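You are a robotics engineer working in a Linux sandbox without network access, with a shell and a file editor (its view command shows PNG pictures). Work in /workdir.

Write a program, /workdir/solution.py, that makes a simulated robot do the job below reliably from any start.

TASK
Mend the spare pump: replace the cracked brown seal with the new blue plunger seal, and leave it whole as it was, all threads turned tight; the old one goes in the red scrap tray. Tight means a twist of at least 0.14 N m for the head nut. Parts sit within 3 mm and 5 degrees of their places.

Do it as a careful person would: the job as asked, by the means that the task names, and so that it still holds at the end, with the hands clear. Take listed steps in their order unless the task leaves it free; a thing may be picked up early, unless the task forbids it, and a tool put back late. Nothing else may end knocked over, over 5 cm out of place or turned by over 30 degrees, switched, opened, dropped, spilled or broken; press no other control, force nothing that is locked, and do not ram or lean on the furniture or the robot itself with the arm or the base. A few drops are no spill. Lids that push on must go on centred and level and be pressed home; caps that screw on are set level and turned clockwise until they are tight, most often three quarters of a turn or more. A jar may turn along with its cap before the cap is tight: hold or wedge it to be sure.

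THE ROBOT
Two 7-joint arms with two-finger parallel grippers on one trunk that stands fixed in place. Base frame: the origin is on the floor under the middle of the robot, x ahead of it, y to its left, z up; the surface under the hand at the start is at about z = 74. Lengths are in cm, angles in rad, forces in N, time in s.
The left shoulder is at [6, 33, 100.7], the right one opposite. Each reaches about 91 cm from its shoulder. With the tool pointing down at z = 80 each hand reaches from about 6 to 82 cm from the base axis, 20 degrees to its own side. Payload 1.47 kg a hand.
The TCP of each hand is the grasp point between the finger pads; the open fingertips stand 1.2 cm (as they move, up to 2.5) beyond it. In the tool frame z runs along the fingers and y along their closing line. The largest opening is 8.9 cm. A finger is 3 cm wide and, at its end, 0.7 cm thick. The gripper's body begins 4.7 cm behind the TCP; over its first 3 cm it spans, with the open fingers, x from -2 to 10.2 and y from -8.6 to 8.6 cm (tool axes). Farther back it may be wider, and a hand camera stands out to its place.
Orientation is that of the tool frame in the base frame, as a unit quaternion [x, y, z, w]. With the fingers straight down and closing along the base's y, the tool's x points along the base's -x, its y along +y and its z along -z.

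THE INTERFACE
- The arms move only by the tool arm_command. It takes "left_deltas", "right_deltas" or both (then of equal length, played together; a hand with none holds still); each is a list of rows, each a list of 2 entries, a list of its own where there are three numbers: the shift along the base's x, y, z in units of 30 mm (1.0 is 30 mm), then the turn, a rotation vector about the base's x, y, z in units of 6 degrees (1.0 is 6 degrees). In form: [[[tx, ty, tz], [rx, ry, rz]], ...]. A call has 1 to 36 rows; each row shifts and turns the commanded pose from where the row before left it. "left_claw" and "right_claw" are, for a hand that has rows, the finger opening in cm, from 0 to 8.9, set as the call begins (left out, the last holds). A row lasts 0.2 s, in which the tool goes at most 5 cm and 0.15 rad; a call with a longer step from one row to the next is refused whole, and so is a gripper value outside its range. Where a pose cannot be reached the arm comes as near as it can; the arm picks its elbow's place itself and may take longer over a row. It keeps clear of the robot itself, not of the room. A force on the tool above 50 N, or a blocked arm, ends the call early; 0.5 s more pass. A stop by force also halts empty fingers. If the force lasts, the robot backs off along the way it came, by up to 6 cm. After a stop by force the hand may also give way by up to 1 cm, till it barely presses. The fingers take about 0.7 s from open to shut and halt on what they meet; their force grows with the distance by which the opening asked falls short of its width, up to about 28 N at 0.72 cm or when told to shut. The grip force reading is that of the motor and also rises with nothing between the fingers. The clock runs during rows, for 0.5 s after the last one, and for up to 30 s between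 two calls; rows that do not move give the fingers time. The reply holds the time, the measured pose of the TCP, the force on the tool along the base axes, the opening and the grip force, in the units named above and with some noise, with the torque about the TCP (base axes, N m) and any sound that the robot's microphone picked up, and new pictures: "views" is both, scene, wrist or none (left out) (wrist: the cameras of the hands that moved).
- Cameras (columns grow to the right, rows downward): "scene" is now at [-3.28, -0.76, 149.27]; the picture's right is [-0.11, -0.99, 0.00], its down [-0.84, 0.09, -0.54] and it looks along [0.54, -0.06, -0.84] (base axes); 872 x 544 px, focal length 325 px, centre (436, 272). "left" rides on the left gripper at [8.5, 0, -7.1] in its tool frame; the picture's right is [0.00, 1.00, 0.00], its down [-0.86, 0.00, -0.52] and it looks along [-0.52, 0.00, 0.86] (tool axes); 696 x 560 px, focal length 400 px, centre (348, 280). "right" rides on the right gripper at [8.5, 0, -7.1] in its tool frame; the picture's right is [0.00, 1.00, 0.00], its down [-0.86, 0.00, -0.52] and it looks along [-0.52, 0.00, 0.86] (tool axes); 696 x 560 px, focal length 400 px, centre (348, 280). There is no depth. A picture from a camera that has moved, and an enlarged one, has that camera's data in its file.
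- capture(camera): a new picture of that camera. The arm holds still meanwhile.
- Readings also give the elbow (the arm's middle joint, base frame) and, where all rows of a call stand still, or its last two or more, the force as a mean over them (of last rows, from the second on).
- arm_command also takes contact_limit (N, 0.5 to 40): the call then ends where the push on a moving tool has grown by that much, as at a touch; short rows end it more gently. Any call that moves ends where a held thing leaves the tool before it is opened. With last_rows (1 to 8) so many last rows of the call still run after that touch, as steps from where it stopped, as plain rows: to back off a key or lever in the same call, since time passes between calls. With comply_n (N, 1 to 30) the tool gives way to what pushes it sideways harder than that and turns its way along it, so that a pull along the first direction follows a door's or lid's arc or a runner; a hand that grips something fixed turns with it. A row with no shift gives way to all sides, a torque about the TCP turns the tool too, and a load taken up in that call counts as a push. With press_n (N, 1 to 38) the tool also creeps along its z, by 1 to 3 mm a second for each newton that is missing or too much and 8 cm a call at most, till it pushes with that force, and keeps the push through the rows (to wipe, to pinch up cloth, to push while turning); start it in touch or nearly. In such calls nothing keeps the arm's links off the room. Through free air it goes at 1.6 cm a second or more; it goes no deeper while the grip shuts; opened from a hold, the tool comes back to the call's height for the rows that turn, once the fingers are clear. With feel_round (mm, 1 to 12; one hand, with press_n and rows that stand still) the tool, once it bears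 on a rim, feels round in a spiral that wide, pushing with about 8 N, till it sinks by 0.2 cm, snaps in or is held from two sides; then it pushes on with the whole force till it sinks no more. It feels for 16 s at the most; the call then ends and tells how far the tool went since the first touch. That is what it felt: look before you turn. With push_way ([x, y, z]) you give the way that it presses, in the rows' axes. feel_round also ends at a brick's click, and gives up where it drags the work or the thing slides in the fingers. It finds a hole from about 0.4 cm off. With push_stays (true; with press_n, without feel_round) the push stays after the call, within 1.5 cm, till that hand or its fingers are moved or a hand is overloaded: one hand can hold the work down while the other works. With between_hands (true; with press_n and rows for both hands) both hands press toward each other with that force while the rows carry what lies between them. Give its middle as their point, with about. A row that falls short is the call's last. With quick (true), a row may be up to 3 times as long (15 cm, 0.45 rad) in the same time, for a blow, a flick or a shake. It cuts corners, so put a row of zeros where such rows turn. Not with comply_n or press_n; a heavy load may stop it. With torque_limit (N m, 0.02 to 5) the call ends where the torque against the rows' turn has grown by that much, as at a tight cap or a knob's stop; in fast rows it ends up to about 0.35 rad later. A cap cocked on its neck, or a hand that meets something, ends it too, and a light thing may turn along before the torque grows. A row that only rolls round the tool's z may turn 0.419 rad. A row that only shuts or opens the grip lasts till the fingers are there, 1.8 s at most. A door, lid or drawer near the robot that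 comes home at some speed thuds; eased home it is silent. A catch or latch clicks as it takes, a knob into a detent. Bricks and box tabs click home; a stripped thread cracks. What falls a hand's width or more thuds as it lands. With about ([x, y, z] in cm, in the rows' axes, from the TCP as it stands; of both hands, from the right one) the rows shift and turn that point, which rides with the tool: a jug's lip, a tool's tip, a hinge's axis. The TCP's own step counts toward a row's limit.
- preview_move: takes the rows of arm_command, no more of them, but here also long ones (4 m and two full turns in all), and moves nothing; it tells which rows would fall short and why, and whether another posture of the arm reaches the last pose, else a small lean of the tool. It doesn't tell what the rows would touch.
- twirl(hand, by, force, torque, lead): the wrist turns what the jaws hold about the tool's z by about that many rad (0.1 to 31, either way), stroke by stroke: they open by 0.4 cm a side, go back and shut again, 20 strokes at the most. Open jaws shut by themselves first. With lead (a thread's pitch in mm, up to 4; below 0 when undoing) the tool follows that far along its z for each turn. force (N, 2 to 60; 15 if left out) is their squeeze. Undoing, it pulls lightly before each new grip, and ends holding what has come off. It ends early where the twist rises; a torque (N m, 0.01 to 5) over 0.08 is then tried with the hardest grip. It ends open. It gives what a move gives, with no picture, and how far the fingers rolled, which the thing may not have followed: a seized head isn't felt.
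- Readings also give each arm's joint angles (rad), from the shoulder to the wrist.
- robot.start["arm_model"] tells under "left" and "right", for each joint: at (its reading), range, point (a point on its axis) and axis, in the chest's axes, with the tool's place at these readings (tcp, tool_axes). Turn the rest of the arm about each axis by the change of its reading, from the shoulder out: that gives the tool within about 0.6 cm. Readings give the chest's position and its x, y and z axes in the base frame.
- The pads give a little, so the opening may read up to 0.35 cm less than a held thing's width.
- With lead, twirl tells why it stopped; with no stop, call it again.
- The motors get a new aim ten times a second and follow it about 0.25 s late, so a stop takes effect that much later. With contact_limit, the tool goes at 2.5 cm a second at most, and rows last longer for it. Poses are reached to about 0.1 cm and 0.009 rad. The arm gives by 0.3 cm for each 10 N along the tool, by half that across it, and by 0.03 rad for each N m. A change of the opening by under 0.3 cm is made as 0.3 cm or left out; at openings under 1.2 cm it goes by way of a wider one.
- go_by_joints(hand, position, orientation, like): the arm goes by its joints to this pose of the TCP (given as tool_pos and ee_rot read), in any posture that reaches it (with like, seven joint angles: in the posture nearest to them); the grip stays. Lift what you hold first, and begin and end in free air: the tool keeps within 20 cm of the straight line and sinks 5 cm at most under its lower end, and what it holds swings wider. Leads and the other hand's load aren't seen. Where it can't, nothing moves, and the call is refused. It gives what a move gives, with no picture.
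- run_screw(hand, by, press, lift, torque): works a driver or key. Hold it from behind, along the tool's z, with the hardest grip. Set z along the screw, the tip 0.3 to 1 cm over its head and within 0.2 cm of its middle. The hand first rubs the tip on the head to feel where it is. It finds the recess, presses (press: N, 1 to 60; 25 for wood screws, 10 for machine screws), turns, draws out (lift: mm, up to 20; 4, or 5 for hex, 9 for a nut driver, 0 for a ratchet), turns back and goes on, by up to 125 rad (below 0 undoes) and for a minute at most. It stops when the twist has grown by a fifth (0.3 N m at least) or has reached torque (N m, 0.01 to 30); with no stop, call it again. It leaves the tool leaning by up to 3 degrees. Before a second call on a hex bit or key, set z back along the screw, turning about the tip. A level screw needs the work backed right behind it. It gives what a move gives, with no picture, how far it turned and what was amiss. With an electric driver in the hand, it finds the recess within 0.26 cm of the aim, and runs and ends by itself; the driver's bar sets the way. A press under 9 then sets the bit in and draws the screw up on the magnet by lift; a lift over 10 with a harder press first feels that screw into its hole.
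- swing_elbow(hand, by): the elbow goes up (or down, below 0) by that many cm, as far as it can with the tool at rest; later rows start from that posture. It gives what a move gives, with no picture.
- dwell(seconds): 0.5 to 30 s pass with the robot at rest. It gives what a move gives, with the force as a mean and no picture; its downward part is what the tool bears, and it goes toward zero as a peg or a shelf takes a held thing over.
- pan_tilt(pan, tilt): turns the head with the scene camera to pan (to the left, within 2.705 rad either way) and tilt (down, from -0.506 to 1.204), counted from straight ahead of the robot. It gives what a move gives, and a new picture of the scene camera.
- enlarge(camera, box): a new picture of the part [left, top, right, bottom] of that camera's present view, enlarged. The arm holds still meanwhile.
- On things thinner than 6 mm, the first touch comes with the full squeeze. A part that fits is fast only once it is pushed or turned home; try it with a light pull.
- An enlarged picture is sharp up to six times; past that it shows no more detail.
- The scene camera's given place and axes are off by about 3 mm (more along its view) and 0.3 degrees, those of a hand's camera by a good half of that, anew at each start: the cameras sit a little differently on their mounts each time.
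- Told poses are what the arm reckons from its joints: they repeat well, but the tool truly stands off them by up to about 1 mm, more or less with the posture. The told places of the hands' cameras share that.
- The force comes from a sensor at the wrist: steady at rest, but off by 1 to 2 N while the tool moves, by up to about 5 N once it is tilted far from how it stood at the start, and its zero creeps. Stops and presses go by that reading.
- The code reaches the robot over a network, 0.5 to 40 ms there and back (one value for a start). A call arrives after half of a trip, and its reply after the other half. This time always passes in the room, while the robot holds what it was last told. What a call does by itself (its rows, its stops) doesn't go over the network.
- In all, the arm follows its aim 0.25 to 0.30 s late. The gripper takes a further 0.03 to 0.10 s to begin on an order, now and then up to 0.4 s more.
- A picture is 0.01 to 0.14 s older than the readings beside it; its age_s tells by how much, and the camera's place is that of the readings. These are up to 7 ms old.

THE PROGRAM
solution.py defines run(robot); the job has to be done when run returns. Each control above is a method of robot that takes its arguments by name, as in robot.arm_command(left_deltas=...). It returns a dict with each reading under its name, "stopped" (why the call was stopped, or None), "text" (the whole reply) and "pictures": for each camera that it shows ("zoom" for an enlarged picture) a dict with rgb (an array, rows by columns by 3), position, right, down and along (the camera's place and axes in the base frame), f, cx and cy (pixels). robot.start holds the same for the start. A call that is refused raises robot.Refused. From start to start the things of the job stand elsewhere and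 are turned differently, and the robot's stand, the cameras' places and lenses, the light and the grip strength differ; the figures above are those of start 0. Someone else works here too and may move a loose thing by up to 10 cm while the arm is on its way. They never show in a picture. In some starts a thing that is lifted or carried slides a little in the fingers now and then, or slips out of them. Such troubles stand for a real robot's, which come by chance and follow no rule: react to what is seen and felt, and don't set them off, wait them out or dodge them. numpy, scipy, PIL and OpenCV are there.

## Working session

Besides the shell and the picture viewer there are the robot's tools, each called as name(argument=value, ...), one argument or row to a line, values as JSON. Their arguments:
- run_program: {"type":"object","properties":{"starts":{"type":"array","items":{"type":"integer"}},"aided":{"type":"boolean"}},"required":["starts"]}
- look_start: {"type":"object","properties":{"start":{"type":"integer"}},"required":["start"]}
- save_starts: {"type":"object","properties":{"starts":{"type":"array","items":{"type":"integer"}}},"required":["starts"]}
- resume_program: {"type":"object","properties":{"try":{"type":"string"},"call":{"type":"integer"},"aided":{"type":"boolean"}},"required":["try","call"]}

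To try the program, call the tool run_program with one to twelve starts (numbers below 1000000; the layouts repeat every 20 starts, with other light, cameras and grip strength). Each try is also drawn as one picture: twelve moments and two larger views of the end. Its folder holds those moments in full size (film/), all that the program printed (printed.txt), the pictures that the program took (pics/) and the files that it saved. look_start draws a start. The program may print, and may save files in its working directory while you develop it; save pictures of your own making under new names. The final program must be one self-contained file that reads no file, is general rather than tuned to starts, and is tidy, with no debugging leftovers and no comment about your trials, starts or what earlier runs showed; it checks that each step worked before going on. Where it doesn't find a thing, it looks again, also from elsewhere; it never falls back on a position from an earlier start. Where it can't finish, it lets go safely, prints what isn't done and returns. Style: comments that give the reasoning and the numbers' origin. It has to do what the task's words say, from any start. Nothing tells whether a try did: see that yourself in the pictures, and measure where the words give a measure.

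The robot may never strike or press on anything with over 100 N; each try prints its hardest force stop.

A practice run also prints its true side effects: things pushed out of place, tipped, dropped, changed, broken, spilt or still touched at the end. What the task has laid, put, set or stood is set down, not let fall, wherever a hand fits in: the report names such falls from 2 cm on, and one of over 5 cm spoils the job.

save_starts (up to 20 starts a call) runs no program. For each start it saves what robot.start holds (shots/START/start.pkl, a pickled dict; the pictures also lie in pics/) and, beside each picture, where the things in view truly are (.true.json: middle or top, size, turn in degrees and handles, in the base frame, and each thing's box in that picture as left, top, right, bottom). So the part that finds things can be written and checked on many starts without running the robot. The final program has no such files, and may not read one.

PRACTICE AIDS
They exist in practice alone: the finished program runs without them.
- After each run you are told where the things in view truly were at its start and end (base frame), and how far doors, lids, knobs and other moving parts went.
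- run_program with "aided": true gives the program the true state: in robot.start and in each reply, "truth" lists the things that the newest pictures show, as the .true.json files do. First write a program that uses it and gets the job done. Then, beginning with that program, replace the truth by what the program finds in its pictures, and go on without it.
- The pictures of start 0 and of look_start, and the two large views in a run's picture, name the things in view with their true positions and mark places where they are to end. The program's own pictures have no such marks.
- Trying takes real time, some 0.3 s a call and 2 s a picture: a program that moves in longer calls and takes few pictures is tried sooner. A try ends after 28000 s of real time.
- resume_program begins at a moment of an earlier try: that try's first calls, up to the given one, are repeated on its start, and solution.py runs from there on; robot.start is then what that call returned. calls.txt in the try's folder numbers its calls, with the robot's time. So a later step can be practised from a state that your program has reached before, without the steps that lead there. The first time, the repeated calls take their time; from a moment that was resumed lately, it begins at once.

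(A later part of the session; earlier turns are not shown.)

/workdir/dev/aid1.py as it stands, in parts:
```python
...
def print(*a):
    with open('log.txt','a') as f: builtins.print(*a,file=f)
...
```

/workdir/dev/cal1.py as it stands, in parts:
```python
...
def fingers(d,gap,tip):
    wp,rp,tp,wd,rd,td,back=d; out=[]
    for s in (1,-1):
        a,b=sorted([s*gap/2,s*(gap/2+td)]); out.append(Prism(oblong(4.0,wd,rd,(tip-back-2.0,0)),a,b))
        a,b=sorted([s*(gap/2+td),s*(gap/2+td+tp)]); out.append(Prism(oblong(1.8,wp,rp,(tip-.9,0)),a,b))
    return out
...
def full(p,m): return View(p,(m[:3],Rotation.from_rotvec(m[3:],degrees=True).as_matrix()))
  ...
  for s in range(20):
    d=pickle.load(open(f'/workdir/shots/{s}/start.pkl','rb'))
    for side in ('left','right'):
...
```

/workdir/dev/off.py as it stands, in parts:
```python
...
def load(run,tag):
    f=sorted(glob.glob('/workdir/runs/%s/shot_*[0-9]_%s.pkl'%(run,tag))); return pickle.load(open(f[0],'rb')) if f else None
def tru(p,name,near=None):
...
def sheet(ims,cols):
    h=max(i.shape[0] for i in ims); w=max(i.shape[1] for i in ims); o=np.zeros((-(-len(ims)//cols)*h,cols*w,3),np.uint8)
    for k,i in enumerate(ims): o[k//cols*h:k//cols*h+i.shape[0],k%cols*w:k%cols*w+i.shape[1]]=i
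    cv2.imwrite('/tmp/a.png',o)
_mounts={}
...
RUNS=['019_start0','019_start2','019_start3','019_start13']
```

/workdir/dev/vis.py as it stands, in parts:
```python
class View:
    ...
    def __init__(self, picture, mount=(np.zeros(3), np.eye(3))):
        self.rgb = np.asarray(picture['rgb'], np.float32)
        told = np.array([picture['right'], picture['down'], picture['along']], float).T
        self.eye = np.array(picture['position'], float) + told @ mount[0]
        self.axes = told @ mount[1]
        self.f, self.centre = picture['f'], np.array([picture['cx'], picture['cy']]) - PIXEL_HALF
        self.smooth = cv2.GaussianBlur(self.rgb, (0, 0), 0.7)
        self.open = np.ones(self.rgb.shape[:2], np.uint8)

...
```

```bash
cd /workdir; python3 - <<'E'
exec(open('/workdir/dev/off.py').read())
for run in RUNS:
    last={}
    for f in sorted(glob.glob(f'/workdir/runs/{run}/shot_*.pkl')):
        p=pickle.load(open(f,'rb'))
        for t in p['truth']:
            if 'tray' in t['name'] or 'leaf' in t['name'] or ('brown' in t['name'] and t['centre'][2]<76) or ('blue' in t['name'] and t['centre'][2]<75):
                key=t['name']+('top' if 'top' in t else ''); c=np.array(t.get('centre') or t['top'])
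                if key not in last or np.linalg.norm(c-last[key])>.25: print(run,p['tag'],key,c,t['yaw'],t.get('tilt'),t['size'] if 'leaf' in key else '')
                last[key]=c
E
```

```text
019_start0 scene blue plunger seal [39.6 17.8 74.5] -154.0 0 
019_start0 scene red scrap traytop [ 39.8 -14.2  74.4] -171.0 None 
019_start0 fing_open pump leaflet [76.8 16.9 87.3] -90.0 0 [42.0, 19.3, 26.5]
019_start0 pump red scrap tray [ 39.8 -14.2  75.3] -171.0 0 
019_start0 brown_left cracked brown seal [ 41.7 -12.   74.9] -88.0 0 
019_start2 scene blue plunger seal [ 42.  -14.4  74.5] -37.0 0 
019_start2 scene red scrap traytop [41.8  7.3 74.4] 47.0 None 
019_start2 fing_open red scrap tray [41.8  7.3 75.3] 47.0 0 
019_start2 fing_open pump leaflet [84.9 13.6 87.3] -92.0 0 [42.0, 19.3, 26.5]
019_start2 brown_left cracked brown seal [41.8  7.2 74.9] -90.0 0 
019_start3 scene blue plunger seal [50.8  8.1 74.5] 165.0 0 
019_start3 scene red scrap traytop [ 46.  -21.   74.4] -90.0 None 
019_start3 pump_high pump leaflet [87.4  9.9 87.3] -86.0 0 [42.0, 19.3, 26.5]
019_start3 pump red scrap tray [ 46.  -21.   75.3] -90.0 0 
019_start3 brown_left cracked brown seal [51.9 -8.6 74.5] -86.0 0 
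019_start13 scene blue plunger seal [38.1  4.9 74.5] -115.0 0 
019_start13 scene red scrap traytop [ 33.2 -16.1  74.4] -109.0 None 
019_start13 pump_high pump leaflet [71.4  1.1 87.3] -88.0 0 [42.0, 19.3, 26.5]
019_start13 pump red scrap tray [ 33.2 -16.1  75.3] -109.0 0 
019_start13 brown_left cracked brown seal [ 36.2 -13.1  74.9] -88.0 0 
```

```bash
mkdir -p /workdir/src; cd /workdir/src; cat > p1_geometry.py <<'E'
"""Mend the spare pump: swap the cracked brown plunger seal for the new blue one.

The fingers spin the two head nuts off, lift head and seal case away in one piece, change the
seal, and put all back; the tee wrench then pulls the nuts tight. Things are found by fitting
models of their outlines to the pictures, and each is looked at again just before it is taken
and, in the fingers, just before it is fitted. Lengths are in cm, angles in degrees, forces in N.
"""
import itertools
import math

import cv2
import numpy as np
from numpy.linalg import norm
from scipy.spatial import ConvexHull
from scipy.spatial.transform import Rotation

TABLE = 74.0
ORIGIN, UP = np.zeros(3), np.array([0.0, 0.0, 1.0])


class Trouble(Exception):
    """A step went wrong."""


class Dropped(Trouble):
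    """The held thing has left the fingers."""


# ---------------------------------------------------------------------------------- geometry

def wrap(angle, period=360.0):
    return (angle + period / 2) % period - period / 2


def turn(yaw=0.0, pitch=0.0, roll=0.0):
    return Rotation.from_euler('ZYX', [yaw, pitch, roll], degrees=True).as_matrix()


def attitude(angles):
    """Tool axes for (yaw, lean, roll).

    All zero is fingers down with the camera toward the robot. The lean is about the closing line;
    a positive one brings the camera under the hand.
    """
    return turn(angles[0], -angles[1], angles[2]) * [-1, 1, -1]


def angles_of(R, near):
    """The reverse of `attitude`, with the yaw within half a turn of `near`."""
    yaw, pitch, roll = Rotation.from_matrix(R * [-1, 1, -1]).as_euler('ZYX', degrees=True)
    return np.array([near + wrap(yaw - near), -pitch, roll])


class Pose:
    """A place and axes. `match` tells how well it fitted, if it comes from a picture."""

    def __init__(self, at, R=np.eye(3), match=0.0):
        self.at, self.R, self.match = np.array(at, float), R, match

    @property
    def yaw(self):
        return math.degrees(math.atan2(self.R[1, 0], self.R[0, 0]))

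    @property
    def tilt(self):
        return math.degrees(math.acos(min(1.0, abs(self.R[2, 2]))))

    def place(self, points):
        return np.asarray(points, float) @ self.R.T + self.at

    def local(self, points):
        return (np.asarray(points, float) - self.at) @ self.R

    def carrying(self, inner):
        """Where a pose given in this one's frame is."""
        return Pose(self.place(inner.at), self.R @ inner.R, inner.match)

    def relative(self, outer):
        """A pose, given in this one's frame."""
        return Pose(self.local(outer.at), self.R.T @ outer.R, outer.match)


def ring(radius, z, at=(0, 0), sides=32):
    """Corners of a level regular polygon; a hexagon has its flats toward x."""
    a = np.radians(30 + np.arange(sides) * 360 / sides)
    return np.column_stack([at[0] + radius * np.cos(a), at[1] + radius * np.sin(a), np.full(sides, z)])


def oblong(length, width, corner, z, at=(0, 0)):
    """Outline of a level rectangle with rounded corners."""
    a = np.radians([quarter * 90 + k * 22.5 for quarter in range(4) for k in range(5)])
    signs = np.repeat([[1, 1], [-1, 1], [-1, -1], [1, -1]], 5, 0)
    flat = signs * [length / 2 - corner, width / 2 - corner] + corner * np.column_stack([np.cos(a), np.sin(a)])
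    return np.column_stack([flat + at, np.full(20, z)])


class Solid:
    """The convex hull of some outlines. It shows its silhouette, and those `rims` that face the eye."""

    def __init__(self, *outlines, rims=()):
        self.corners, self.rims = np.concatenate(outlines), rims
        self.faces = np.unique(ConvexHull(self.corners).equations.round(6), axis=0)

    def segments(self, eye):
        rays = self.corners - eye
        sight = rays.mean(0)
        flat = rays @ np.linalg.svd(sight[None])[2][1:].T / np.maximum(rays @ sight, 1e-3)[:, None]
        middle = self.corners[:, 2].mean()
        loops = [self.corners[ConvexHull(flat).vertices]]
        loops += [rim for rim in self.rims if (eye[2] - rim[0, 2]) * (rim[0, 2] - middle) > 0]
        return np.concatenate([np.stack([loop, np.roll(loop, -1, 0)], 1) for loop in loops])

    def blocks(self, points, eye):
        """Whether the sight line from each point to the eye passes through the solid."""
        outside = points @ self.faces[:, :3].T + self.faces[:, 3]
        rate = (eye - points) @ self.faces[:, :3].T
        cross = -outside / np.where(abs(rate) < 1e-9, 1e-9, rate)
        return np.where(rate > -1e-9, cross, 1).min(1) - np.where(rate > -1e-9, 0, cross).max(1).clip(0) > 1e-3


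def prism(outline, foot, top, holes=()):
    """An upright solid on an outline, with the outlines of the holes through it."""
    low, high = ([loop + [0, 0, z] for loop in (outline, *holes)] for z in (foot, top))
    return Solid(low[0], high[0], rims=low + high)


def edge_points(shape, eye, spacing):
    """Points on the edges of a shape (a list of solids) that the eye sees, and the edges' directions."""
    points, ways = [], []
    for part in shape:
        segments = part.segments(eye)
        span = segments[:, 1] - segments[:, 0]
        length = norm(span, axis=1)
        ends = np.cumsum(length)
        along = np.arange(spacing / 2, ends[-1], spacing)
        k = np.searchsorted(ends, along)
        way = span[k] / length[k, None]
        point = segments[k, 1] - way * (ends[k] - along)[:, None]
        seen = np.ones(len(point), bool)
        for other in shape:
            if other is not part:
                seen &= ~other.blocks(point, eye)
        points.append(point[seen])
        ways.append(way[seen])
    return np.concatenate(points), np.concatenate(ways)


E
cat > p2_vision.py <<'E'
# ------------------------------------------------------------------------------------ vision

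class View:
    """A picture with its camera's true pose (axes right, down, along).

    `mount` is that pose in the frame of the told one; `white` is the camera's colour for grey.
    """

    def __init__(self, picture, mount=Pose(ORIGIN), white=1.0):
        self.rgb, self.white = np.asarray(picture['rgb'], np.float32), white
        told = np.array([picture['right'], picture['down'], picture['along']], float).T
        self.camera = Pose(picture['position'], told).carrying(mount)
        # The told centre counts from the first pixel's corner, OpenCV from its middle.
        self.f, self.centre = picture['f'], np.array([picture['cx'], picture['cy']]) - 0.5
        self.smooth = cv2.GaussianBlur(self.rgb, (0, 0), 0.7)
        self.clear = np.ones(self.rgb.shape[:2], np.uint8)
        # Products of the colour slopes, relative to the brightness so that dark and light count alike.
        blurred = cv2.GaussianBlur(self.rgb, (0, 0), 1.2)
        level = norm(blurred, axis=2, keepdims=True) + 40
        gx, gy = (cv2.Sobel(blurred, cv2.CV_32F, k, 1 - k, scale=0.125) / level for k in (1, 0))
        self.slopes = np.dstack([(gx * gx).sum(2), (gx * gy).sum(2), (gy * gy).sum(2)])

    def project(self, points):
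        local = self.camera.local(points)
        return self.centre + self.f * local[..., :2] / np.maximum(local[..., 2:], 0.1)

    def on_level(self, pixel, z):
        ray = self.camera.R @ np.append((pixel - self.centre) / self.f, 1)
        return self.camera.at + ray * (z - self.camera.at[2]) / min(ray[2], -1e-3)

    def pixel_size(self, point):
        return max(self.camera.local(point)[2], 1.0) / self.f

    def shows(self, points):
        return sample(self.clear, self.project(points)) > 0

    def hide(self, corners):
        cv2.fillConvexPoly(self.clear, cv2.convexHull(self.project(corners).round().astype(np.int32)), 0)

    def shares(self, rgb):
        """Red, green and blue as shares of their sum, without the camera's cast."""
        rgb = rgb / self.white + 4  # the 4 keeps the grain in black parts from looking coloured
        return np.moveaxis(rgb / rgb.sum(-1, keepdims=True), -1, 0)

    def outline(self, shape, pose):
        """A shape's visible edge points, 3 px apart: in space, in the picture, and their normals."""
        points, ways = edge_points(shape, pose.local(self.camera.at), 3 * self.pixel_size(pose.at))
        points, ways = pose.place(points), ways @ pose.R.T
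        seen = self.shows(points)
        points, ways = points[seen], ways[seen]
        pixels = self.project(points)
        tangent = self.project(points + 0.01 * ways) - pixels
        return points, pixels, tangent[:, ::-1] * [1, -1] / (norm(tangent, axis=1)[:, None] + 1e-12)


def sample(image, pixels):
    """The image at these places; zero outside it."""
    if pixels.size == 0:
        return np.zeros(pixels.shape[:-1] + image.shape[2:])
    grid = np.asarray(pixels, np.float32).reshape(-1, pixels.shape[-2], 2)
    return cv2.remap(image, grid, None, cv2.INTER_LINEAR).reshape(pixels.shape[:-1] + image.shape[2:])


def cast_of(picture):
    """The colour of the grey table, which fills most of the picture's middle."""
    rgb = np.asarray(picture['rgb'], float)
    rows, columns = rgb.shape[:2]
    middle = rgb[rows // 5:rows * 3 // 5, columns // 4:columns * 3 // 4].reshape(-1, 3)
    white = np.median(middle[middle.sum(1) >= np.median(middle.sum(1))], axis=0)
    return white / white.mean()


def scan(view, shape, poses, radius, axes=np.eye(3)):
    """The best of the poses, each tried at all shifts within `radius` along the first two `axes`.

    Its `match` is near 1 where the picture has edges all along the outline, near 0 by chance.
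    """
    best = Pose(poses[0].at, poses[0].R)
    for pose in poses:
        points, _, normals = view.outline(shape, pose)
        if len(points) < 12:
            continue
        keep = slice(None, None, 1 + len(points) // 150)
        points, (nx, ny) = points[keep], normals[keep].T
        pitch = 1.5 * view.pixel_size(pose.at)
        line = np.arange(-int(radius / pitch), int(radius / pitch) + 1) * pitch
        shifts = np.stack(np.meshgrid(line, line), -1).reshape(-1, 2) @ axes.T[:2]
        xx, xy, yy = np.moveaxis(sample(view.slopes, view.project(points + shifts[:, None])), -1, 0)
        across = np.sqrt((xx * nx * nx + 2 * xy * nx * ny + yy * ny * ny).clip(0))
        along = np.sqrt((xx + yy - across ** 2).clip(0))
        score = ((across - along) / (across + along + 0.02)).mean(1)
        if score.max() > best.match:
            best = Pose(pose.at + shifts[score.argmax()], pose.R, score.max())
    return best


def nearest_edges(view, pixels, normals, reach):
    """For each point, how far along its normal the best edge lies (px), and its contrast (0: none)."""
    steps = np.arange(-reach - 1.5, reach + 1.6, 0.5)
    line = pixels[:, None] + steps[:, None] * normals[:, None]
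    tangent = normals[:, None, ::-1] * [1, -1]
    colours = sum(sample(view.smooth, line + k * tangent) for k in (-1, 0, 1)) / 3
    slope = norm(colours[:, 4:] - colours[:, :-4], axis=-1)
    contrast = (slope / (norm(colours[:, 4:] + colours[:, :-4], axis=-1) / 2 + 40))[:, 1:-1]
    before, peak, after = slope[:, :-2], slope[:, 1:-1], slope[:, 2:]
    offsets = steps[3:-3] + 0.25 * (before - after) / np.minimum(before - 2 * peak + after, -1e-6)
    merit = np.sqrt(contrast) * np.exp(-0.5 * (steps[3:-3] / (0.7 * reach)) ** 2)
    merit *= (peak >= before) & (peak > after) & (contrast > 0.035)
    best = np.arange(len(pixels)), merit.argmax(1)
    return offsets[best], contrast[best] * (merit[best] > 0)


def fit(view, shape, pose, play, axes=np.eye(3), pivot=None):
    """Slide a shape onto the edges near it, by robust least squares.

    `play` is how far it may plausibly shift along and turn about the three `axes`. The result's
    `match` is the share of its edge points that have an edge within a pixel.
    """
    pose, moved = Pose(pose.at, pose.R), np.zeros(6)
    scale = np.concatenate([play[:3], np.radians(play[3:])])
    for reach in (6, 4, 3, 2, 2, 1.5, 1.5):
        points, pixels, normals = view.outline(shape, pose)
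        if len(points) < 12:
            return Pose(pose.at, pose.R)
        centre = pose.at if pivot is None else pivot
        gaps, contrast = nearest_edges(view, pixels, normals, reach)
        motions = list(axes.T) + [np.cross(axis, points - centre) for axis in axes.T]
        rates = np.array([((view.project(points + 1e-4 * m) - pixels) * normals).sum(1) / 1e-4 for m in motions])
        rates, gaps, step = rates.T * scale, gaps * (contrast > 0), np.zeros(6)
        for _ in range(4):
            weight = 4 * np.minimum(1, contrast / 0.2) / (1 + ((gaps - rates @ step) / (0.25 * reach)) ** 2) ** 2
            step = np.linalg.solve((rates.T * weight) @ rates + np.eye(6), (rates.T * weight) @ gaps - moved)
        moved += step
        swing = Rotation.from_rotvec(axes @ (step * scale)[3:]).as_matrix()
        pose = Pose(centre + swing @ (pose.at - centre) + axes @ (step * scale)[:3], swing @ pose.R,
                    np.mean((contrast > 0) & (abs(gaps - rates @ step) < 1)))
    return pose


def patches(view, colour):
    """Middle and size (px) of each patch of a colour."""
    mask = (colour(*view.shares(view.smooth)) & (view.clear > 0)).astype(np.uint8)
    _, _, boxes, middles = cv2.connectedComponentsWithStats(cv2.morphologyEx(mask, cv2.MORPH_CLOSE, np.ones((3, 3))))
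    return [(middle, max(box[2:4])) for box, middle in zip(boxes[1:], middles[1:]) if box[4] > 5]


def specks(view, size):
    """Places where edges of all directions crowd within `size` px, as they do on a small part."""
    xx, xy, yy = np.moveaxis(cv2.GaussianBlur(view.slopes, (0, 0), size / 3), -1, 0)
    weaker = ((xx + yy) / 2 - np.hypot((xx - yy) / 2, xy)) * view.clear
    peaks = (weaker >= cv2.dilate(weaker, np.ones((int(size) | 1,) * 2))) & (weaker * size > 1e-3)
    return [(np.array([column, row], float), size) for row, column in np.argwhere(peaks)]


E
cat > p3_things.py <<'E'
# -------------------------------------------------------------------------------- the things
# Sizes were measured in the hand cameras' pictures. Each model has its origin in the middle of
# its foot and its length along x.

DECK = 7.8           # top of the crankcase over the table; seals and seal case stand on it
PLUNGERS = (-2.1, 2.1)
PLUNGER_TOP = 1.9    # over the deck, as are the next two
HEAD_TOP = 5.2
STUD_TOP = 6.5
STUDS = (-5.6, 5.6)
THREAD = 0.75        # a nut rises this far from its seat before it is free
PITCH = 1.25         # mm
HANDLE = 9.5         # middle of the wrench's handle over the mouth of its socket
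STAND_FLOOR, STAND_TOP = 0.4, 2.75
TRAY_FLOOR = 0.4


def is_blue(r, g, b):
    return (b > 0.43) & (r < 0.27)


def is_red(r, g, b):
    return (r > 0.5) & (g < 0.25)


def is_brown(r, g, b):
    return (r > 0.41) & (g > 0.25) & (b < 0.29)


def is_brass(r, g, b):
    return (b < 0.24) & (g > 0.34)


def is_steel(r, g, b):
    return np.maximum(abs(r - 1 / 3), abs(b - 1 / 3)) < 0.06


class Thing:
    """Something on the bench, and where it was last seen.

    `size` is its length, width and height, `period` the turn after which it looks the same (0 if
    round). `skin` are points on it that have its `colour`. `columns` are the blocks that a hand
    has to keep off: x, y, length, width and top.
    """

    def __init__(self, name, shape, size, period, colour=None, skin=None, columns=None):
        self.name, self.shape, self.size, self.period = name, shape, np.array(size), period
        self.colour, self.skin = colour, skin
        self.columns = columns or [(0, 0, *size)]
        self.small = max(size) < 3
        self.centre = UP * size[2] / 2
        self.pose = None

    @property
    def middle(self):
        return self.pose.place(self.centre)

    def postures(self, foot):
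        """The ways it can rest on a point. The steps move its ends by a few pixels."""
        step = min(15, 60 / self.size[0])
        poses = [Pose(foot, turn(yaw)) for yaw in np.arange(0, self.period or 1, step)]
        if self.small:
            lying = [turn(yaw, 90) for yaw in range(0, 180, 15)]
            poses += [Pose(foot + UP * self.size[0] / 2 - R @ self.centre, R) for R in lying]
        return poses

    def has_colour(self, view, pose):
        if self.colour is None:
            return True
        skin = pose.place(self.skin)
        rgb = sample(view.smooth, view.project(skin[view.shows(skin)]))
        return len(rgb) > 0 and np.mean(self.colour(*view.shares(rgb))) > 0.5


def new_nut():
    shape = [prism(ring(0.758, 0, sides=6), 0, 1.6, [ring(0.42, 0)])]
    return Thing('a head nut', shape, (1.31, 1.31, 1.6), 60, is_steel, ring(0.5, 1.2))


def new_seal(name, colour):
    shape = [Solid(ring(1.075, 0), ring(1.075, 1.08), rims=[ring(0.64, 0), ring(0.64, 1.08)])]
    return Thing(name, shape, (2.15, 2.15, 1.1), 0, colour, ring(0.85, 0.9))


def new_stack():
    """The seal case with the brass head on it; the valves between them stay in when both are lifted."""
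    shape = [prism(oblong(13.56, 4.24, 0.37, 0), 0, 3.2),
             prism(oblong(13.24, 3.19, 0.3, 0), 3.2, HEAD_TOP, [ring(0.49, 0, (x, 0)) for x in STUDS])]
    shape += [Solid(ring(1.015, HEAD_TOP, (x, 0), 6), ring(1.015, HEAD_TOP + 0.43, (x, 0), 6)) for x in PLUNGERS]
    return Thing('the head with the seal case', shape, (13.6, 4.2, HEAD_TOP), 180, is_brass,
                 oblong(9, 2, 0.9, HEAD_TOP), [(0, 0, 13.6, 4.2, HEAD_TOP), (0, 0, 6.2, 2, HEAD_TOP + 0.5)])


def new_pump(stack):
    """Base plate, crankcase and motor, as first seen: with the stack on it."""
    motor = Solid(*[ring(4.43, x, (0, 5.43))[:, [2, 0, 1]] for x in (11, 23.6)])
    shape = [prism(oblong(33.5, 12.3, 0.1, 0, (7.75, 0)), 0, 0.65), prism(oblong(15.2, 7.7, 0.8, 0), 0.65, DECK), motor]
    shape += [Solid(part.corners + UP * DECK) for part in stack.shape[:2]]
    columns = [(7.75, 0, 33.5, 12.3, 0.65), (0, 0, 15.2, 8, DECK), (15.7, 0, 16, 8.9, 10)]
    columns += [(x, 0, 0.8, 0.8, DECK + STUD_TOP) for x in STUDS]
    columns += [(x, 0, 2.2, 2.2, DECK + PLUNGER_TOP) for x in PLUNGERS]
    return Thing('the pump', shape, (15, 12, 13), 360, is_brass, stack.skin + UP * DECK, columns)


def new_tray():
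    rim = oblong(12, 10, 0.78, 2.45)
    shape = [Solid(oblong(12, 10, 0.78, 0), rim, rims=[rim])]
    walls = [(x, 0, 0.5, 10, 2.6) for x in (-5.75, 5.75)] + [(0, y, 12, 0.5, 2.6) for y in (-4.75, 4.75)]
    return Thing('the red scrap tray', shape, (12, 10, 2.6), 180, is_red, oblong(10, 8, 3, 1.5),
                 [(0, 0, 12, 10, TRAY_FLOOR)] + walls)


def new_wrench():
    rounding = [(0.32 * (1 - math.cos(a)), 0.32 * (1 - math.sin(a))) for a in np.radians([0, 30, 60, 90])]
    handle = [oblong(8 - 2 * inward, 1.6 - 2 * inward, 0.321 - inward, HANDLE + side * (0.8 - lower))
              for side in (1, -1) for inward, lower in rounding]
    shape = [Solid(*handle), Solid(ring(1.105, 0), ring(1.105, 2.57), ring(0.43, 3.3)),
             Solid(ring(0.43, 3.2), ring(0.43, HANDLE - 0.7))]
    return Thing('the tee wrench', shape, (8, 2.2, HANDLE + 0.8), 180, is_blue, oblong(6, 0.4, 0.1, HANDLE + 0.3))


def new_stand():
    return Thing('the wrench stand', [prism(oblong(6, 6, 0.2, 0), 0, STAND_TOP, [ring(1.18, 0)])], (6, 6, STAND_TOP), 90)


def new_leaflet():
    """An A3 board that leans back by 27 degrees on a prop; the origin is under its lower edge."""
    board = [np.array([[x, back + 13.5 * rise, 26.5 * rise] for x in (-21, 21) for rise in (0, 1)]) for back in (0, 0.3)]
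    steps = [(0, (20 + y) / 2, 42, 20 - y, min(26.5, 2 * y + 3)) for y in np.arange(0, 13.5, 1.5)]
    return Thing('the leaflet', [Solid(*board)], (42, 20, 26.5), 360, columns=steps)


PLUNGER_SHAPE = [Solid(ring(0.6, 0), ring(0.6, PLUNGER_TOP - 0.25), ring(0.45, PLUNGER_TOP))]

# The rubber pad and the steel tip of each wide-open finger, in the tool's frame.
FINGER_SHAPE = [Solid(*[oblong(length, width, corner, side * y, (tip - length / 2, 0.05))[:, [1, 2, 0]] for y in faces])
                for side in (1, -1)
                for length, width, corner, tip, faces in ((4.0, 2.935, 0.29, 1.095, (4.452, 4.567)),
                                                          (1.8, 3.416, 0.37, 1.071, (4.567, 5.048)))]


def box_points(low, high, spacing=1.0):
    """A grid of points over the faces of a box."""
    lines = [np.linspace(a, b, math.ceil(abs(b - a) / spacing) + 1) for a, b in zip(low, high)]
    grid = np.stack(np.meshgrid(*lines), -1).reshape(-1, 3)
    return grid[((grid == low) | (grid == high)).any(1)]


class Room:
    """The bench as upright blocks: what a hand has to keep off, and what a part can lie on."""

    def __init__(self, things):
        rows = []
        for thing in things:
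            if thing.pose is not None and thing.small:
                rows.append([*thing.middle[:2], 0, *[max(thing.size) / 2] * 2, thing.middle[2] + max(thing.size) / 2])
            elif thing.pose is not None:
                for x, y, length, width, top in thing.columns:
                    at = thing.pose.place([x, y, top])
                    rows.append([*at[:2], math.radians(thing.pose.yaw), length / 2, width / 2, at[2]])
        self.x, self.y, self.yaw, self.half_length, self.half_width, self.top = np.reshape(rows, (-1, 6)).T

    def _beside(self, points):
        """The level distance from each point to each block."""
        dx, dy = points[:, :1] - self.x, points[:, 1:2] - self.y
        c, s = np.cos(self.yaw), np.sin(self.yaw)
        return np.hypot((abs(c * dx + s * dy) - self.half_length).clip(0), (abs(c * dy - s * dx) - self.half_width).clip(0))

    def floor(self, points, margin=0.0):
        """The height of what is under each point, or within `margin` of being so."""
        return np.where(self._beside(np.atleast_2d(points)) <= margin, self.top, TABLE).max(1, initial=TABLE)

    def gap(self, points):
        """How near the points come to any block."""
        return np.hypot(self._beside(points), (points[:, 2:] - self.top).clip(0)).min(initial=99)


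LEVEL_PLAY = (0.3, 0.3, 0.005, 0.01, 0.01, 8)  # of a thing that rests on something level


def settle(view, thing, poses, radius):
    """Fit a resting thing near one of the poses; None if it isn't there."""
    rough = scan(view, thing.shape, poses, radius)
    if rough.match < 0.2:
        return None
    pose = fit(view, thing.shape, rough, LEVEL_PLAY, pivot=rough.place(thing.centre))
    return pose if pose.match > 0.45 and thing.has_colour(view, pose) else None


def search(view, thing, room, near, within):
    """Look for a thing all over a picture, no farther than `within` from the point `near`."""
    if thing.colour is is_steel:
        marks = specks(view, max(thing.size) / view.pixel_size(near))
    else:
        marks = patches(view, thing.colour)
    rise = thing.skin[0, 2]
    levels = {TABLE, *room.top} if thing.small else {TABLE}
    seeds = []
    for (pixel, extent), level in itertools.product(marks, levels):
        foot = view.on_level(pixel, level + rise) - UP * rise
        plausible = 0.4 < extent * view.pixel_size(foot + UP * rise) / max(thing.size) < 2
        if plausible and norm((foot - near)[:2]) < within and (not thing.small or room.floor(foot)[0] == level):
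            seeds.append(foot)
    seeds.sort(key=lambda foot: norm((foot - near)[:2]))
    found = [settle(view, thing, thing.postures(foot), 0.9 if thing.small else 3) for foot in seeds[:25]]
    return max(filter(None, found), key=lambda pose: pose.match, default=None)


E
cat > /workdir/dev/off2.py <<'E'
import sys,pickle,glob,os,time,json
for _f in sorted(glob.glob('/workdir/src/p*.py')): exec(compile(open(_f).read(),_f,'exec'))
np.set_printoptions(precision=2,suppress=True,linewidth=170)
def load(run,tag):
    f=sorted(glob.glob('/workdir/runs/%s/shot_*[0-9]_%s.pkl'%(run,tag))); return pickle.load(open(f[0],'rb')) if f else None
def tru(T,name,near=None):
    c=[dict(t,centre=t.get('centre') or t['top']) for t in T if name in t['name']]
    if near is not None: c.sort(key=lambda t:np.linalg.norm(np.array(t['centre'])-near))
    return c[0] if c else None
def overlay(view,items,box=None,w=700,pad=15,text=''):
    px=[view.outline(s,p)[1] for s,p in items if p is not None]
    if box is None and sum(map(len,px)):
        a=np.concatenate(px); c=(a.min(0)+a.max(0))/2; h=(a.max(0)-a.min(0)).max()/2+pad; box=[c[0]-h,c[1]-h,c[0]+h,c[1]+h]
    if box is None or box==0: box=[0,0,view.rgb.shape[1],view.rgb.shape[0]]
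    k=w/(box[2]-box[0]); M=np.array([[k,0,-k*box[0]],[0,k,-k*box[1]]])
    im=cv2.warpAffine(view.rgb.astype(np.uint8)[:,:,::-1],M,(w,int(k*(box[3]-box[1])+.5)),flags=cv2.INTER_CUBIC)
    for a in px:
        for q in a: cv2.circle(im,tuple(((q-box[:2])*k*8).round().astype(int).tolist()),6,(255,0,255),-1,cv2.LINE_AA,3)
    cv2.putText(im,text,(3,14),0,0.45,(0,255,255),1)
    return im
def sheet(ims,cols):
    h=max(i.shape[0] for i in ims); w=max(i.shape[1] for i in ims); o=np.zeros((-(-len(ims)//cols)*h,cols*w,3),np.uint8)
    for k,i in enumerate(ims): o[k//cols*h:k//cols*h+i.shape[0],k%cols*w:k%cols*w+i.shape[1]]=i
    cv2.imwrite('/tmp/a.png',o)
def start(s):
    st=pickle.load(open(f'/workdir/shots/{s}/start.pkl','rb')); T=[]
    for f in sorted(glob.glob(f'/workdir/shots/{s}/pics/*.true.json')):
        j=json.load(open(f)); T+=j if isinstance(j,list) else j['things']
    return st,T
E
cat > /tmp/t8.py <<'E'
exec(open('/workdir/dev/off2.py').read())
for s in range(20):
    st,T=start(s); pic=st['pictures']['scene']; v=View(pic,white=cast_of(pic)); t0=time.time()
    stack=new_stack(); things=[new_pump(stack),new_wrench(),new_tray(),new_seal('blue',is_blue)]; o=[]
    for th,name in zip(things,['seal case','wrench','tray','blue']):
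        th.pose=search(v,th,Room(things),np.array([50,0,74.]),50); t=tru(T,name)
        o.append('%s %s'%(name[:4],'NONE' if th.pose is None else '%s %4.1f m%.2f t%d'%((th.pose.at[:2]-t['centre'][:2]).round(1) if t else th.pose.at,wrap(th.pose.yaw-(t['yaw'] if t else 0),th.period or 1e-9),th.pose.match,th.pose.tilt)))
    print(s,' | '.join(o),'%.1fs'%(time.time()-t0))
E
python3 /tmp/t8.py
```

```text
0 seal [-0.3 -0.2] -0.2 m0.67 t0 | wren [ 0.  -0.5]  0.7 m0.86 t0 | tray [-0.4 -0.3]  0.0 m0.85 t0 | blue [-0.4 -0.2]  0.0 m0.69 t0 0.9s
1 seal [ 0.2 -0.6] -0.9 m0.70 t0 | wren NONE | tray [-0.  -0.5] -0.3 m0.64 t0 | blue [ 0.1 -0.5]  0.0 m0.69 t0 0.9s
2 seal [1.1 0.1] -0.5 m0.69 t0 | wren NONE | tray [0.9 0. ] -3.2 m0.67 t0 | blue [ 1. -0.]  0.0 m0.78 t0 0.9s
3 seal [ 0.7 -0.2] -0.5 m0.68 t0 | wren [ 1.  -0.3]  0.2 m0.88 t0 | tray [ 0.5 -0.1] -0.2 m0.82 t0 | blue [ 0.7 -0.2] -0.0 m0.88 t0 0.9s
4 seal [ 0.8 -0.2] -0.6 m0.64 t0 | wren [ 1.  -0.6]  0.1 m0.80 t0 | tray [ 0.5 -0.4]  0.5 m0.88 t0 | blue [ 0.4 -0.2] -0.0 m0.81 t0 1.1s
5 seal [-0.9 -0.2] -0.9 m0.61 t0 | wren [-0.9 -0.1]  0.3 m0.75 t0 | tray [-0.6  0.2]  0.3 m0.51 t0 | blue [-0.9  0. ]  0.0 m0.96 t0 1.3s
6 seal [0.4 0.3] -1.1 m0.64 t0 | wren [0.5 0.3]  1.6 m0.80 t0 | tray [0.6 0.6]  0.0 m0.49 t0 | blue [0.4 0.4]  0.0 m0.77 t0 1.2s
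7 seal [-0.1 -0.1] -0.6 m0.63 t0 | wren [ 0.2 -0.1]  1.6 m0.74 t0 | tray [-0.2  0. ] -0.2 m0.64 t0 | blue [-0.1  0.1]  0.0 m0.76 t0 1.2s
8 seal [0.3 0.5] -0.4 m0.60 t0 | wren [0.4 0.1]  0.6 m0.82 t0 | tray [-0.1  0.3] -0.1 m0.86 t0 | blue NONE 0.9s
9 seal [-0.   0.1] -1.0 m0.64 t0 | wren [0.2 0.2]  2.2 m0.89 t0 | tray [-0.2  0.3] -0.5 m0.66 t0 | blue [0.1 0.2]  0.0 m0.70 t0 1.1s
10 seal [0.4 0. ] -0.2 m0.72 t0 | wren [ 0.6 -0.2]  0.3 m0.78 t0 | tray [ 0.2 -0. ]  0.3 m0.75 t0 | blue [0.3 0.1]  0.0 m0.84 t0 1.1s
11 seal [0.6 0.1] -0.3 m0.74 t0 | wren [ 0.9 -0.1]  0.9 m0.75 t0 | tray [0.6 0.1] -0.0 m0.68 t0 | blue [0.8 0.2]  0.0 m0.94 t0 1.1s
12 seal [ 0.3 -0.4] -0.3 m0.67 t0 | wren [ 0.5 -0.7] -0.5 m0.80 t0 | tray [ 0.1 -0.3] -0.7 m0.65 t0 | blue [ 0.2 -0.3] -0.0 m0.86 t0 1.1s
13 seal [0.2 0.1]  0.4 m0.67 t0 | wren [ 0.7 -0.2]  0.8 m0.86 t0 | tray [ 0.2 -0.1]  0.5 m0.93 t0 | blue [ 0.1 -0. ]  0.0 m0.84 t0 1.3s
14 seal [0.3 0.3] -0.5 m0.75 t0 | wren [0.4 0.3] -0.0 m0.86 t0 | tray [0.3 0.4] -0.3 m0.68 t0 | blue [0.3 0.6]  0.0 m0.81 t0 0.9s
15 seal [ 0.2 -0.3] -0.4 m0.68 t0 | wren [ 0.6 -0.6]  0.3 m0.79 t0 | tray [ 0.  -0.5] -0.1 m0.67 t0 | blue [ 0.1 -0.4] -0.0 m0.82 t0 0.8s
16 seal [-0.2 -0.2]  0.2 m0.67 t0 | wren [ 0.2 -0.4]  0.6 m0.76 t0 | tray [-0.1 -0.2]  0.2 m0.71 t0 | blue [-0.1 -0.2]  0.0 m0.79 t0 1.2s
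17 seal [-0.4 -0.2] -0.3 m0.65 t0 | wren [-0.2 -0.3]  0.3 m0.86 t0 | tray [-0.4 -0.1]  0.3 m0.78 t0 | blue [-0.3 -0.2]  0.0 m0.90 t0 1.1s
18 seal [0.4 0.2] -0.6 m0.67 t0 | wren [0.4 0.2] -0.6 m0.83 t0 | tray [0.2 0.3]  0.3 m0.76 t0 | blue [0.3 0.2]  0.0 m0.81 t0 1.1s
19 seal [-0.2 -0.5] -0.4 m0.72 t0 | wren [ 0.2 -0.7]  1.7 m0.75 t0 | tray [-0.2 -0.5]  0.4 m0.63 t0 | blue [-0.2 -0.6] -0.0 m0.82 t0 0.9s
```

```bash
cd /workdir; cat > /tmp/t9.py <<'E'
exec(open('/workdir/dev/off2.py').read())
def find_leaflet(v,leaf,pump):
    poses=[pump.carrying(Pose([x,y,0],turn(yaw))) for x in (-8,8) for y in (22,) for yaw in range(-30,31,2)]
    r=scan(v,leaf.shape,poses,14)
    return r,fit(v,leaf.shape,r,(1,1,.3,2,.01,3))
ims=[]
for s in range(20):
    st,T=start(s); pic=st['pictures']['scene']
    for run in ('017_start%d'%s,):
        p=load(run,'scene')
        if p: pic=p
    v=View(pic,white=cast_of(pic)); t0=time.time()
    c=tru(T,'seal case')['centre']; P=Pose([c[0],c[1],74],turn(-90)); leaf=new_leaflet()
    r,f=find_leaflet(v,leaf,P); t=tru(T,'leaflet'); b=tru(T,'blue')
    L=Pose([*t['centre'][:2],74],turn(t['yaw'])) if t else None
    print(s,'P',c[:2],'leaf',P.local(r.at)[:2],round(r.yaw),'m%.2f %.2f'%(r.match,f.match),(L.local(r.at),L.local(f.at),round(f.yaw-L.yaw,1)) if t else '','blue',b and b['centre'][:2],'tray',tru(T,'tray')['centre'][:2],'%.1fs'%(time.time()-t0))
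    ims.append(overlay(v,[(leaf.shape,r)],w=250,text=str(s)))
sheet(ims,5)
E
python3 /tmp/t9.py
```

```text
0 P [56.5, 15.0] leaf [-1.97 11.44] -90 m0.63 0.90  blue [39.6, 17.8] tray [39.8, -14.2] 2.9s
1 P [61.5, 0.0] leaf [11.17 17.77] -78 m0.57 0.77  blue [50.5, -11.0] tray [46.0, -36.0] 2.7s
2 P [56.5, 10.0] leaf [-3.67 22.  ] -90 m0.65 0.89  blue [42.0, -14.4] tray [41.8, 7.3] 2.4s
3 P [61.5, 15.0] leaf [ 5.67 18.27] -86 m0.70 0.89  blue [50.8, 8.1] tray [46.0, -21.0] 2.2s
4 P [46.5, 5.0] leaf [-1.59 19.05] -84 m0.57 0.80  blue [22.3, -8.7] tray [34.2, -26.2] 6.1s
5 P [46.5, 5.0] leaf [ 7.66 17.88] -86 m0.53 0.64  blue [28.8, -17.5] tray [31.0, -31.0] 7.7s
6 P [51.5, 5.0] leaf [ 3.62 13.9 ] -74 m0.53 0.62 (array([-0.28, -7.93,  0.  ]), array([-0.36, -8.38,  0.35]), -2.0) blue [40.1, -15.2] tray [36.0, -31.0] 6.4s
7 P [46.5, 10.0] leaf [-10.52  16.6 ] -100 m0.64 0.76  blue [35.7, -8.6] tray [31.8, -21.3] 4.3s
8 P [51.5, 0.0] leaf [-4.86 17.46] -84 m0.57 0.84  blue [60.2, 5.2] tray [32.7, -31.8] 4.9s
9 P [61.5, 10.0] leaf [-0.5 19.5] -92 m0.58 0.74  blue [43.7, -8.1] tray [45.6, -19.3] 4.4s
10 P [46.5, 15.0] leaf [ 6.78 15.48] -106 m0.65 0.95 (array([-0.08, -7.68,  0.  ]), array([-0.11, -8.  ,  0.2 ]), 1.9) blue [33.9, 3.3] tray [29.2, -13.2] 5.0s
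11 P [46.5, 5.0] leaf [-6.03 20.82] -92 m0.53 0.72  blue [62.5, -13.5] tray [31.0, -31.0] 5.6s
12 P [56.5, 0.0] leaf [ 2.34 14.04] -74 m0.45 0.66  blue [37.0, -6.0] tray [38.8, -23.3] 4.3s
13 P [51.5, 10.0] leaf [ 8.42 12.45] -90 m0.61 0.84  blue [38.1, 4.9] tray [33.2, -16.1] 3.0s
14 P [46.5, 0.0] leaf [-3.67 16.4 ] -86 m0.47 0.66 (array([ 0.33, -7.96,  0.  ]), array([ 0.03, -8.52,  0.37]), -3.6) blue [38.9, -32.3] tray [28.4, -10.2] 1.9s
15 P [51.5, 15.0] leaf [ 4.24 16.35] -88 m0.70 0.87  blue [37.7, 15.5] tray [33.0, -7.8] 3.0s
16 P [46.5, 10.0] leaf [-2.98 14.66] -92 m0.53 0.71 (array([-0.07, -8.95,  0.  ]), array([ 0.03, -9.83,  0.88]), -1.6) blue [33.3, -14.2] tray [31.0, -26.0] 4.4s
17 P [46.5, 0.0] leaf [ 8.   13.26] -90 m0.55 0.79 (array([ 0.04, -9.25,  0.  ]), array([-0.01, -9.44,  0.35]), -2.7) blue [37.0, -8.4] tray [27.4, -23.5] 4.7s
18 P [56.5, 10.0] leaf [-4.3  15.46] -102 m0.41 0.60  blue [42.4, -21.0] tray [34.7, -2.9] 4.0s
19 P [46.5, 15.0] leaf [14.8 14.3] -84 m0.51 0.61  blue [35.6, -3.9] tray [31.2, -16.6] 2.2s
```

View /tmp/a.png

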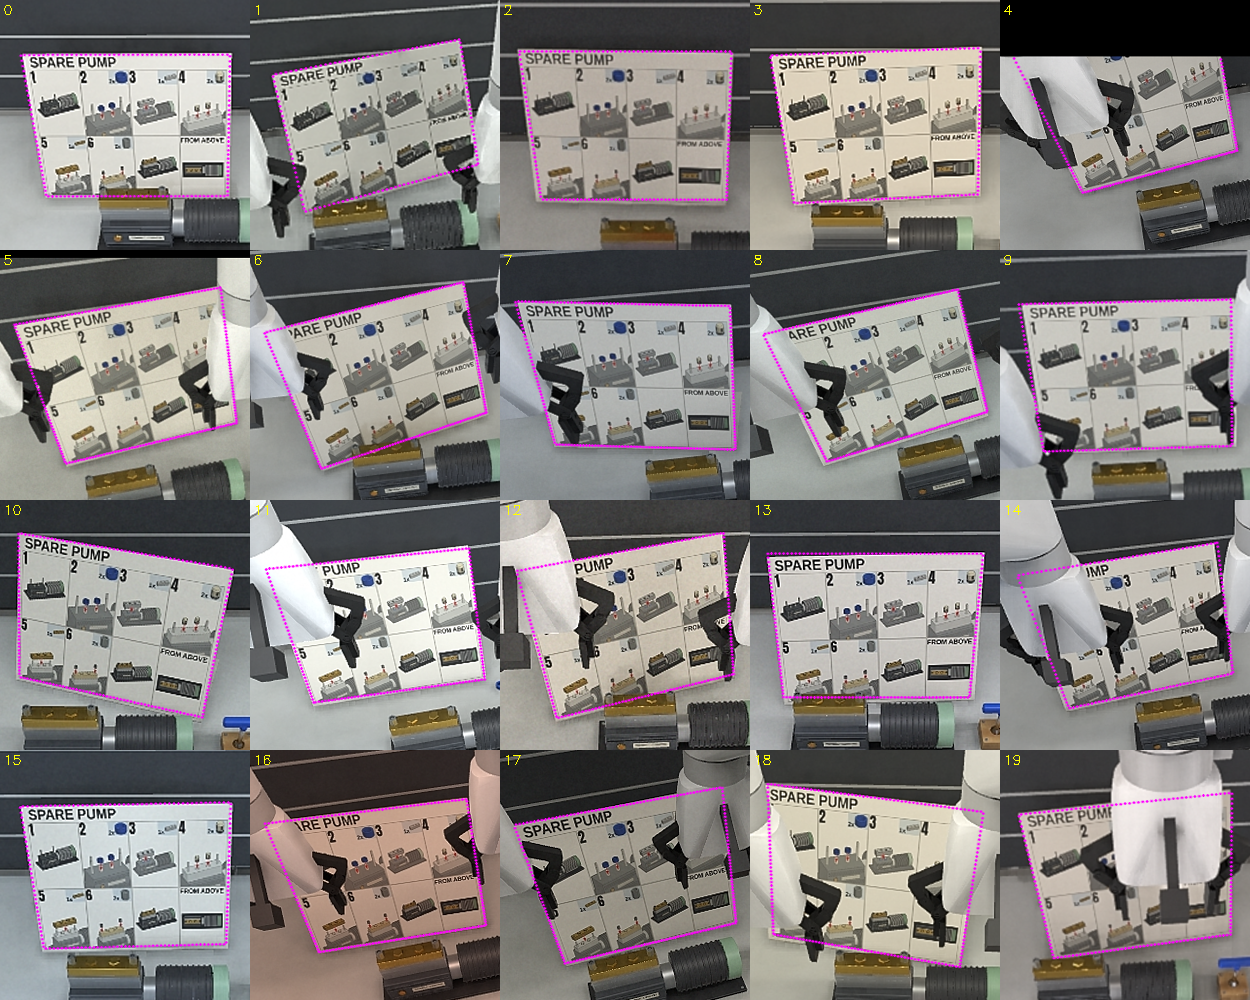

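```bash
cd /workdir; cat > /tmp/t10.py <<'E'
exec(open('/workdir/dev/off2.py').read())
for back,h in ((13.5,26.5),(14.5,26.5),(15.5,26.5),(16.5,26.5)):
  sh=[Solid(*[np.array([[x,b+back*r,h*r] for x in(-21,21) for r in (0,1)]) for b in (0,.3)])]; o=[]
  for run in RUNS if 0 else ['019_start0','019_start2','019_start3','019_start13']:
    p=load(run,'scene'); v=View(p); t=[tru(load(run,g)['truth'],'leaflet') for g in('fing_open','pump_high')]; t=t[0] or t[1]
    L=Pose([*t['centre'][:2],74],turn(t['yaw'])); s=tru(p['truth'],'seal case')['centre']
    r=scan(v,sh,[L.carrying(Pose([0,-9.65,0],turn(y))) for y in(-2,-1,0,1,2)],3); f=fit(v,sh,r,(1,1,.3,.01,.01,3)); o.append('%s %.2f %.2f'%(L.local(f.at),r.match,f.match))
  print(back,o)
E
python3 /tmp/t10.py; grep -h -o "stopped in row.\{0,260\}" runs/019_start*/log.txt runs/018*/log.txt runs/01[0-6]*/printed.txt | sed 's/[0-9.-]\+/N/g' | cut -c1-230 | sort | uniq -c | sort -rn | head; grep -i -h -E "go_by|swing" runs/02*/calls.txt | cut -c1-250 | head -5
```

```text
13.5 ['[ 0.29 -9.    0.36] 0.61 0.78', '[-0.14 -8.89  1.34] 0.63 0.88', '[ 0.42 -8.51  0.5 ] 0.70 0.86', '[-0.06 -8.77  0.63] 0.61 0.81']
14.5 ['[ 0.27 -9.97  0.36] 0.69 0.90', '[-0.06 -8.82  0.87] 0.70 1.00', '[ 0.41 -8.99  0.27] 0.73 0.90', '[-0.04 -9.54  0.49] 0.67 0.88']
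15.5 ['[  0.3  -10.63   0.17] 0.70 0.88', '[ 0.06 -7.42 -0.39] 0.75 0.91', '[ 0.44 -9.7   0.12] 0.69 0.91', '[ -0.04 -10.2    0.28] 0.69 0.84']
16.5 ['[  0.28 -11.31  -0.03] 0.69 0.73', '[ -0.08 -10.6    0.73] 0.68 0.93', '[  0.46 -10.36  -0.06] 0.67 0.78', '[ -0.04 -10.83   0.05] 0.65 0.83']
      4 stopped in row N (right hand): the force on the tool changed by as much as was asked; the  []
      3 stopped in row N (right hand): the force on the tool changed by as much as was asked; the []
      3 stopped in row N (left hand): the force on the tool changed by as much as was asked; the commanded pose now lies on the row's line, as far along as the tool got [N N N]
      3 stopped in row N (left hand): the force on the tool changed by as much as was asked; the commanded pose now l [N N N] N [ N N  N]
      3 stopped in row N (left hand): the force on the tool changed by as much as was asked; the  []
      2 stopped in row N (left hand): the force on the tool changed by as much as was asked; the commanded pose now lies on the row's line, as far along as the tool got [N  N N]
      2 stopped in row N (left hand): the force on the tool changed by as much as was asked; the commanded pose now lies on the row's line, as far along as the tool got [N   N N]
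      2 stopped in row N (left hand): the force on the tool changed by as much as was asked; the commanded pose now li [N N N] N [ N N  N]
      2 stopped in row N (left hand): the force on the tool changed by as much as was asked; the commanded pose now li [N  N N] N [ N N N]
      2 stopped in row N (left hand): the force on the tool changed by as much as was asked; the commanded pose now li [N  N N] N [ N N  N]
103 458.4 s go_by_joints
30 44.5 s swing_elbow
32 47.5 s swing_elbow
34 49.5 s swing_elbowgrep: runs/018*/log.txt: No such file or directory
```

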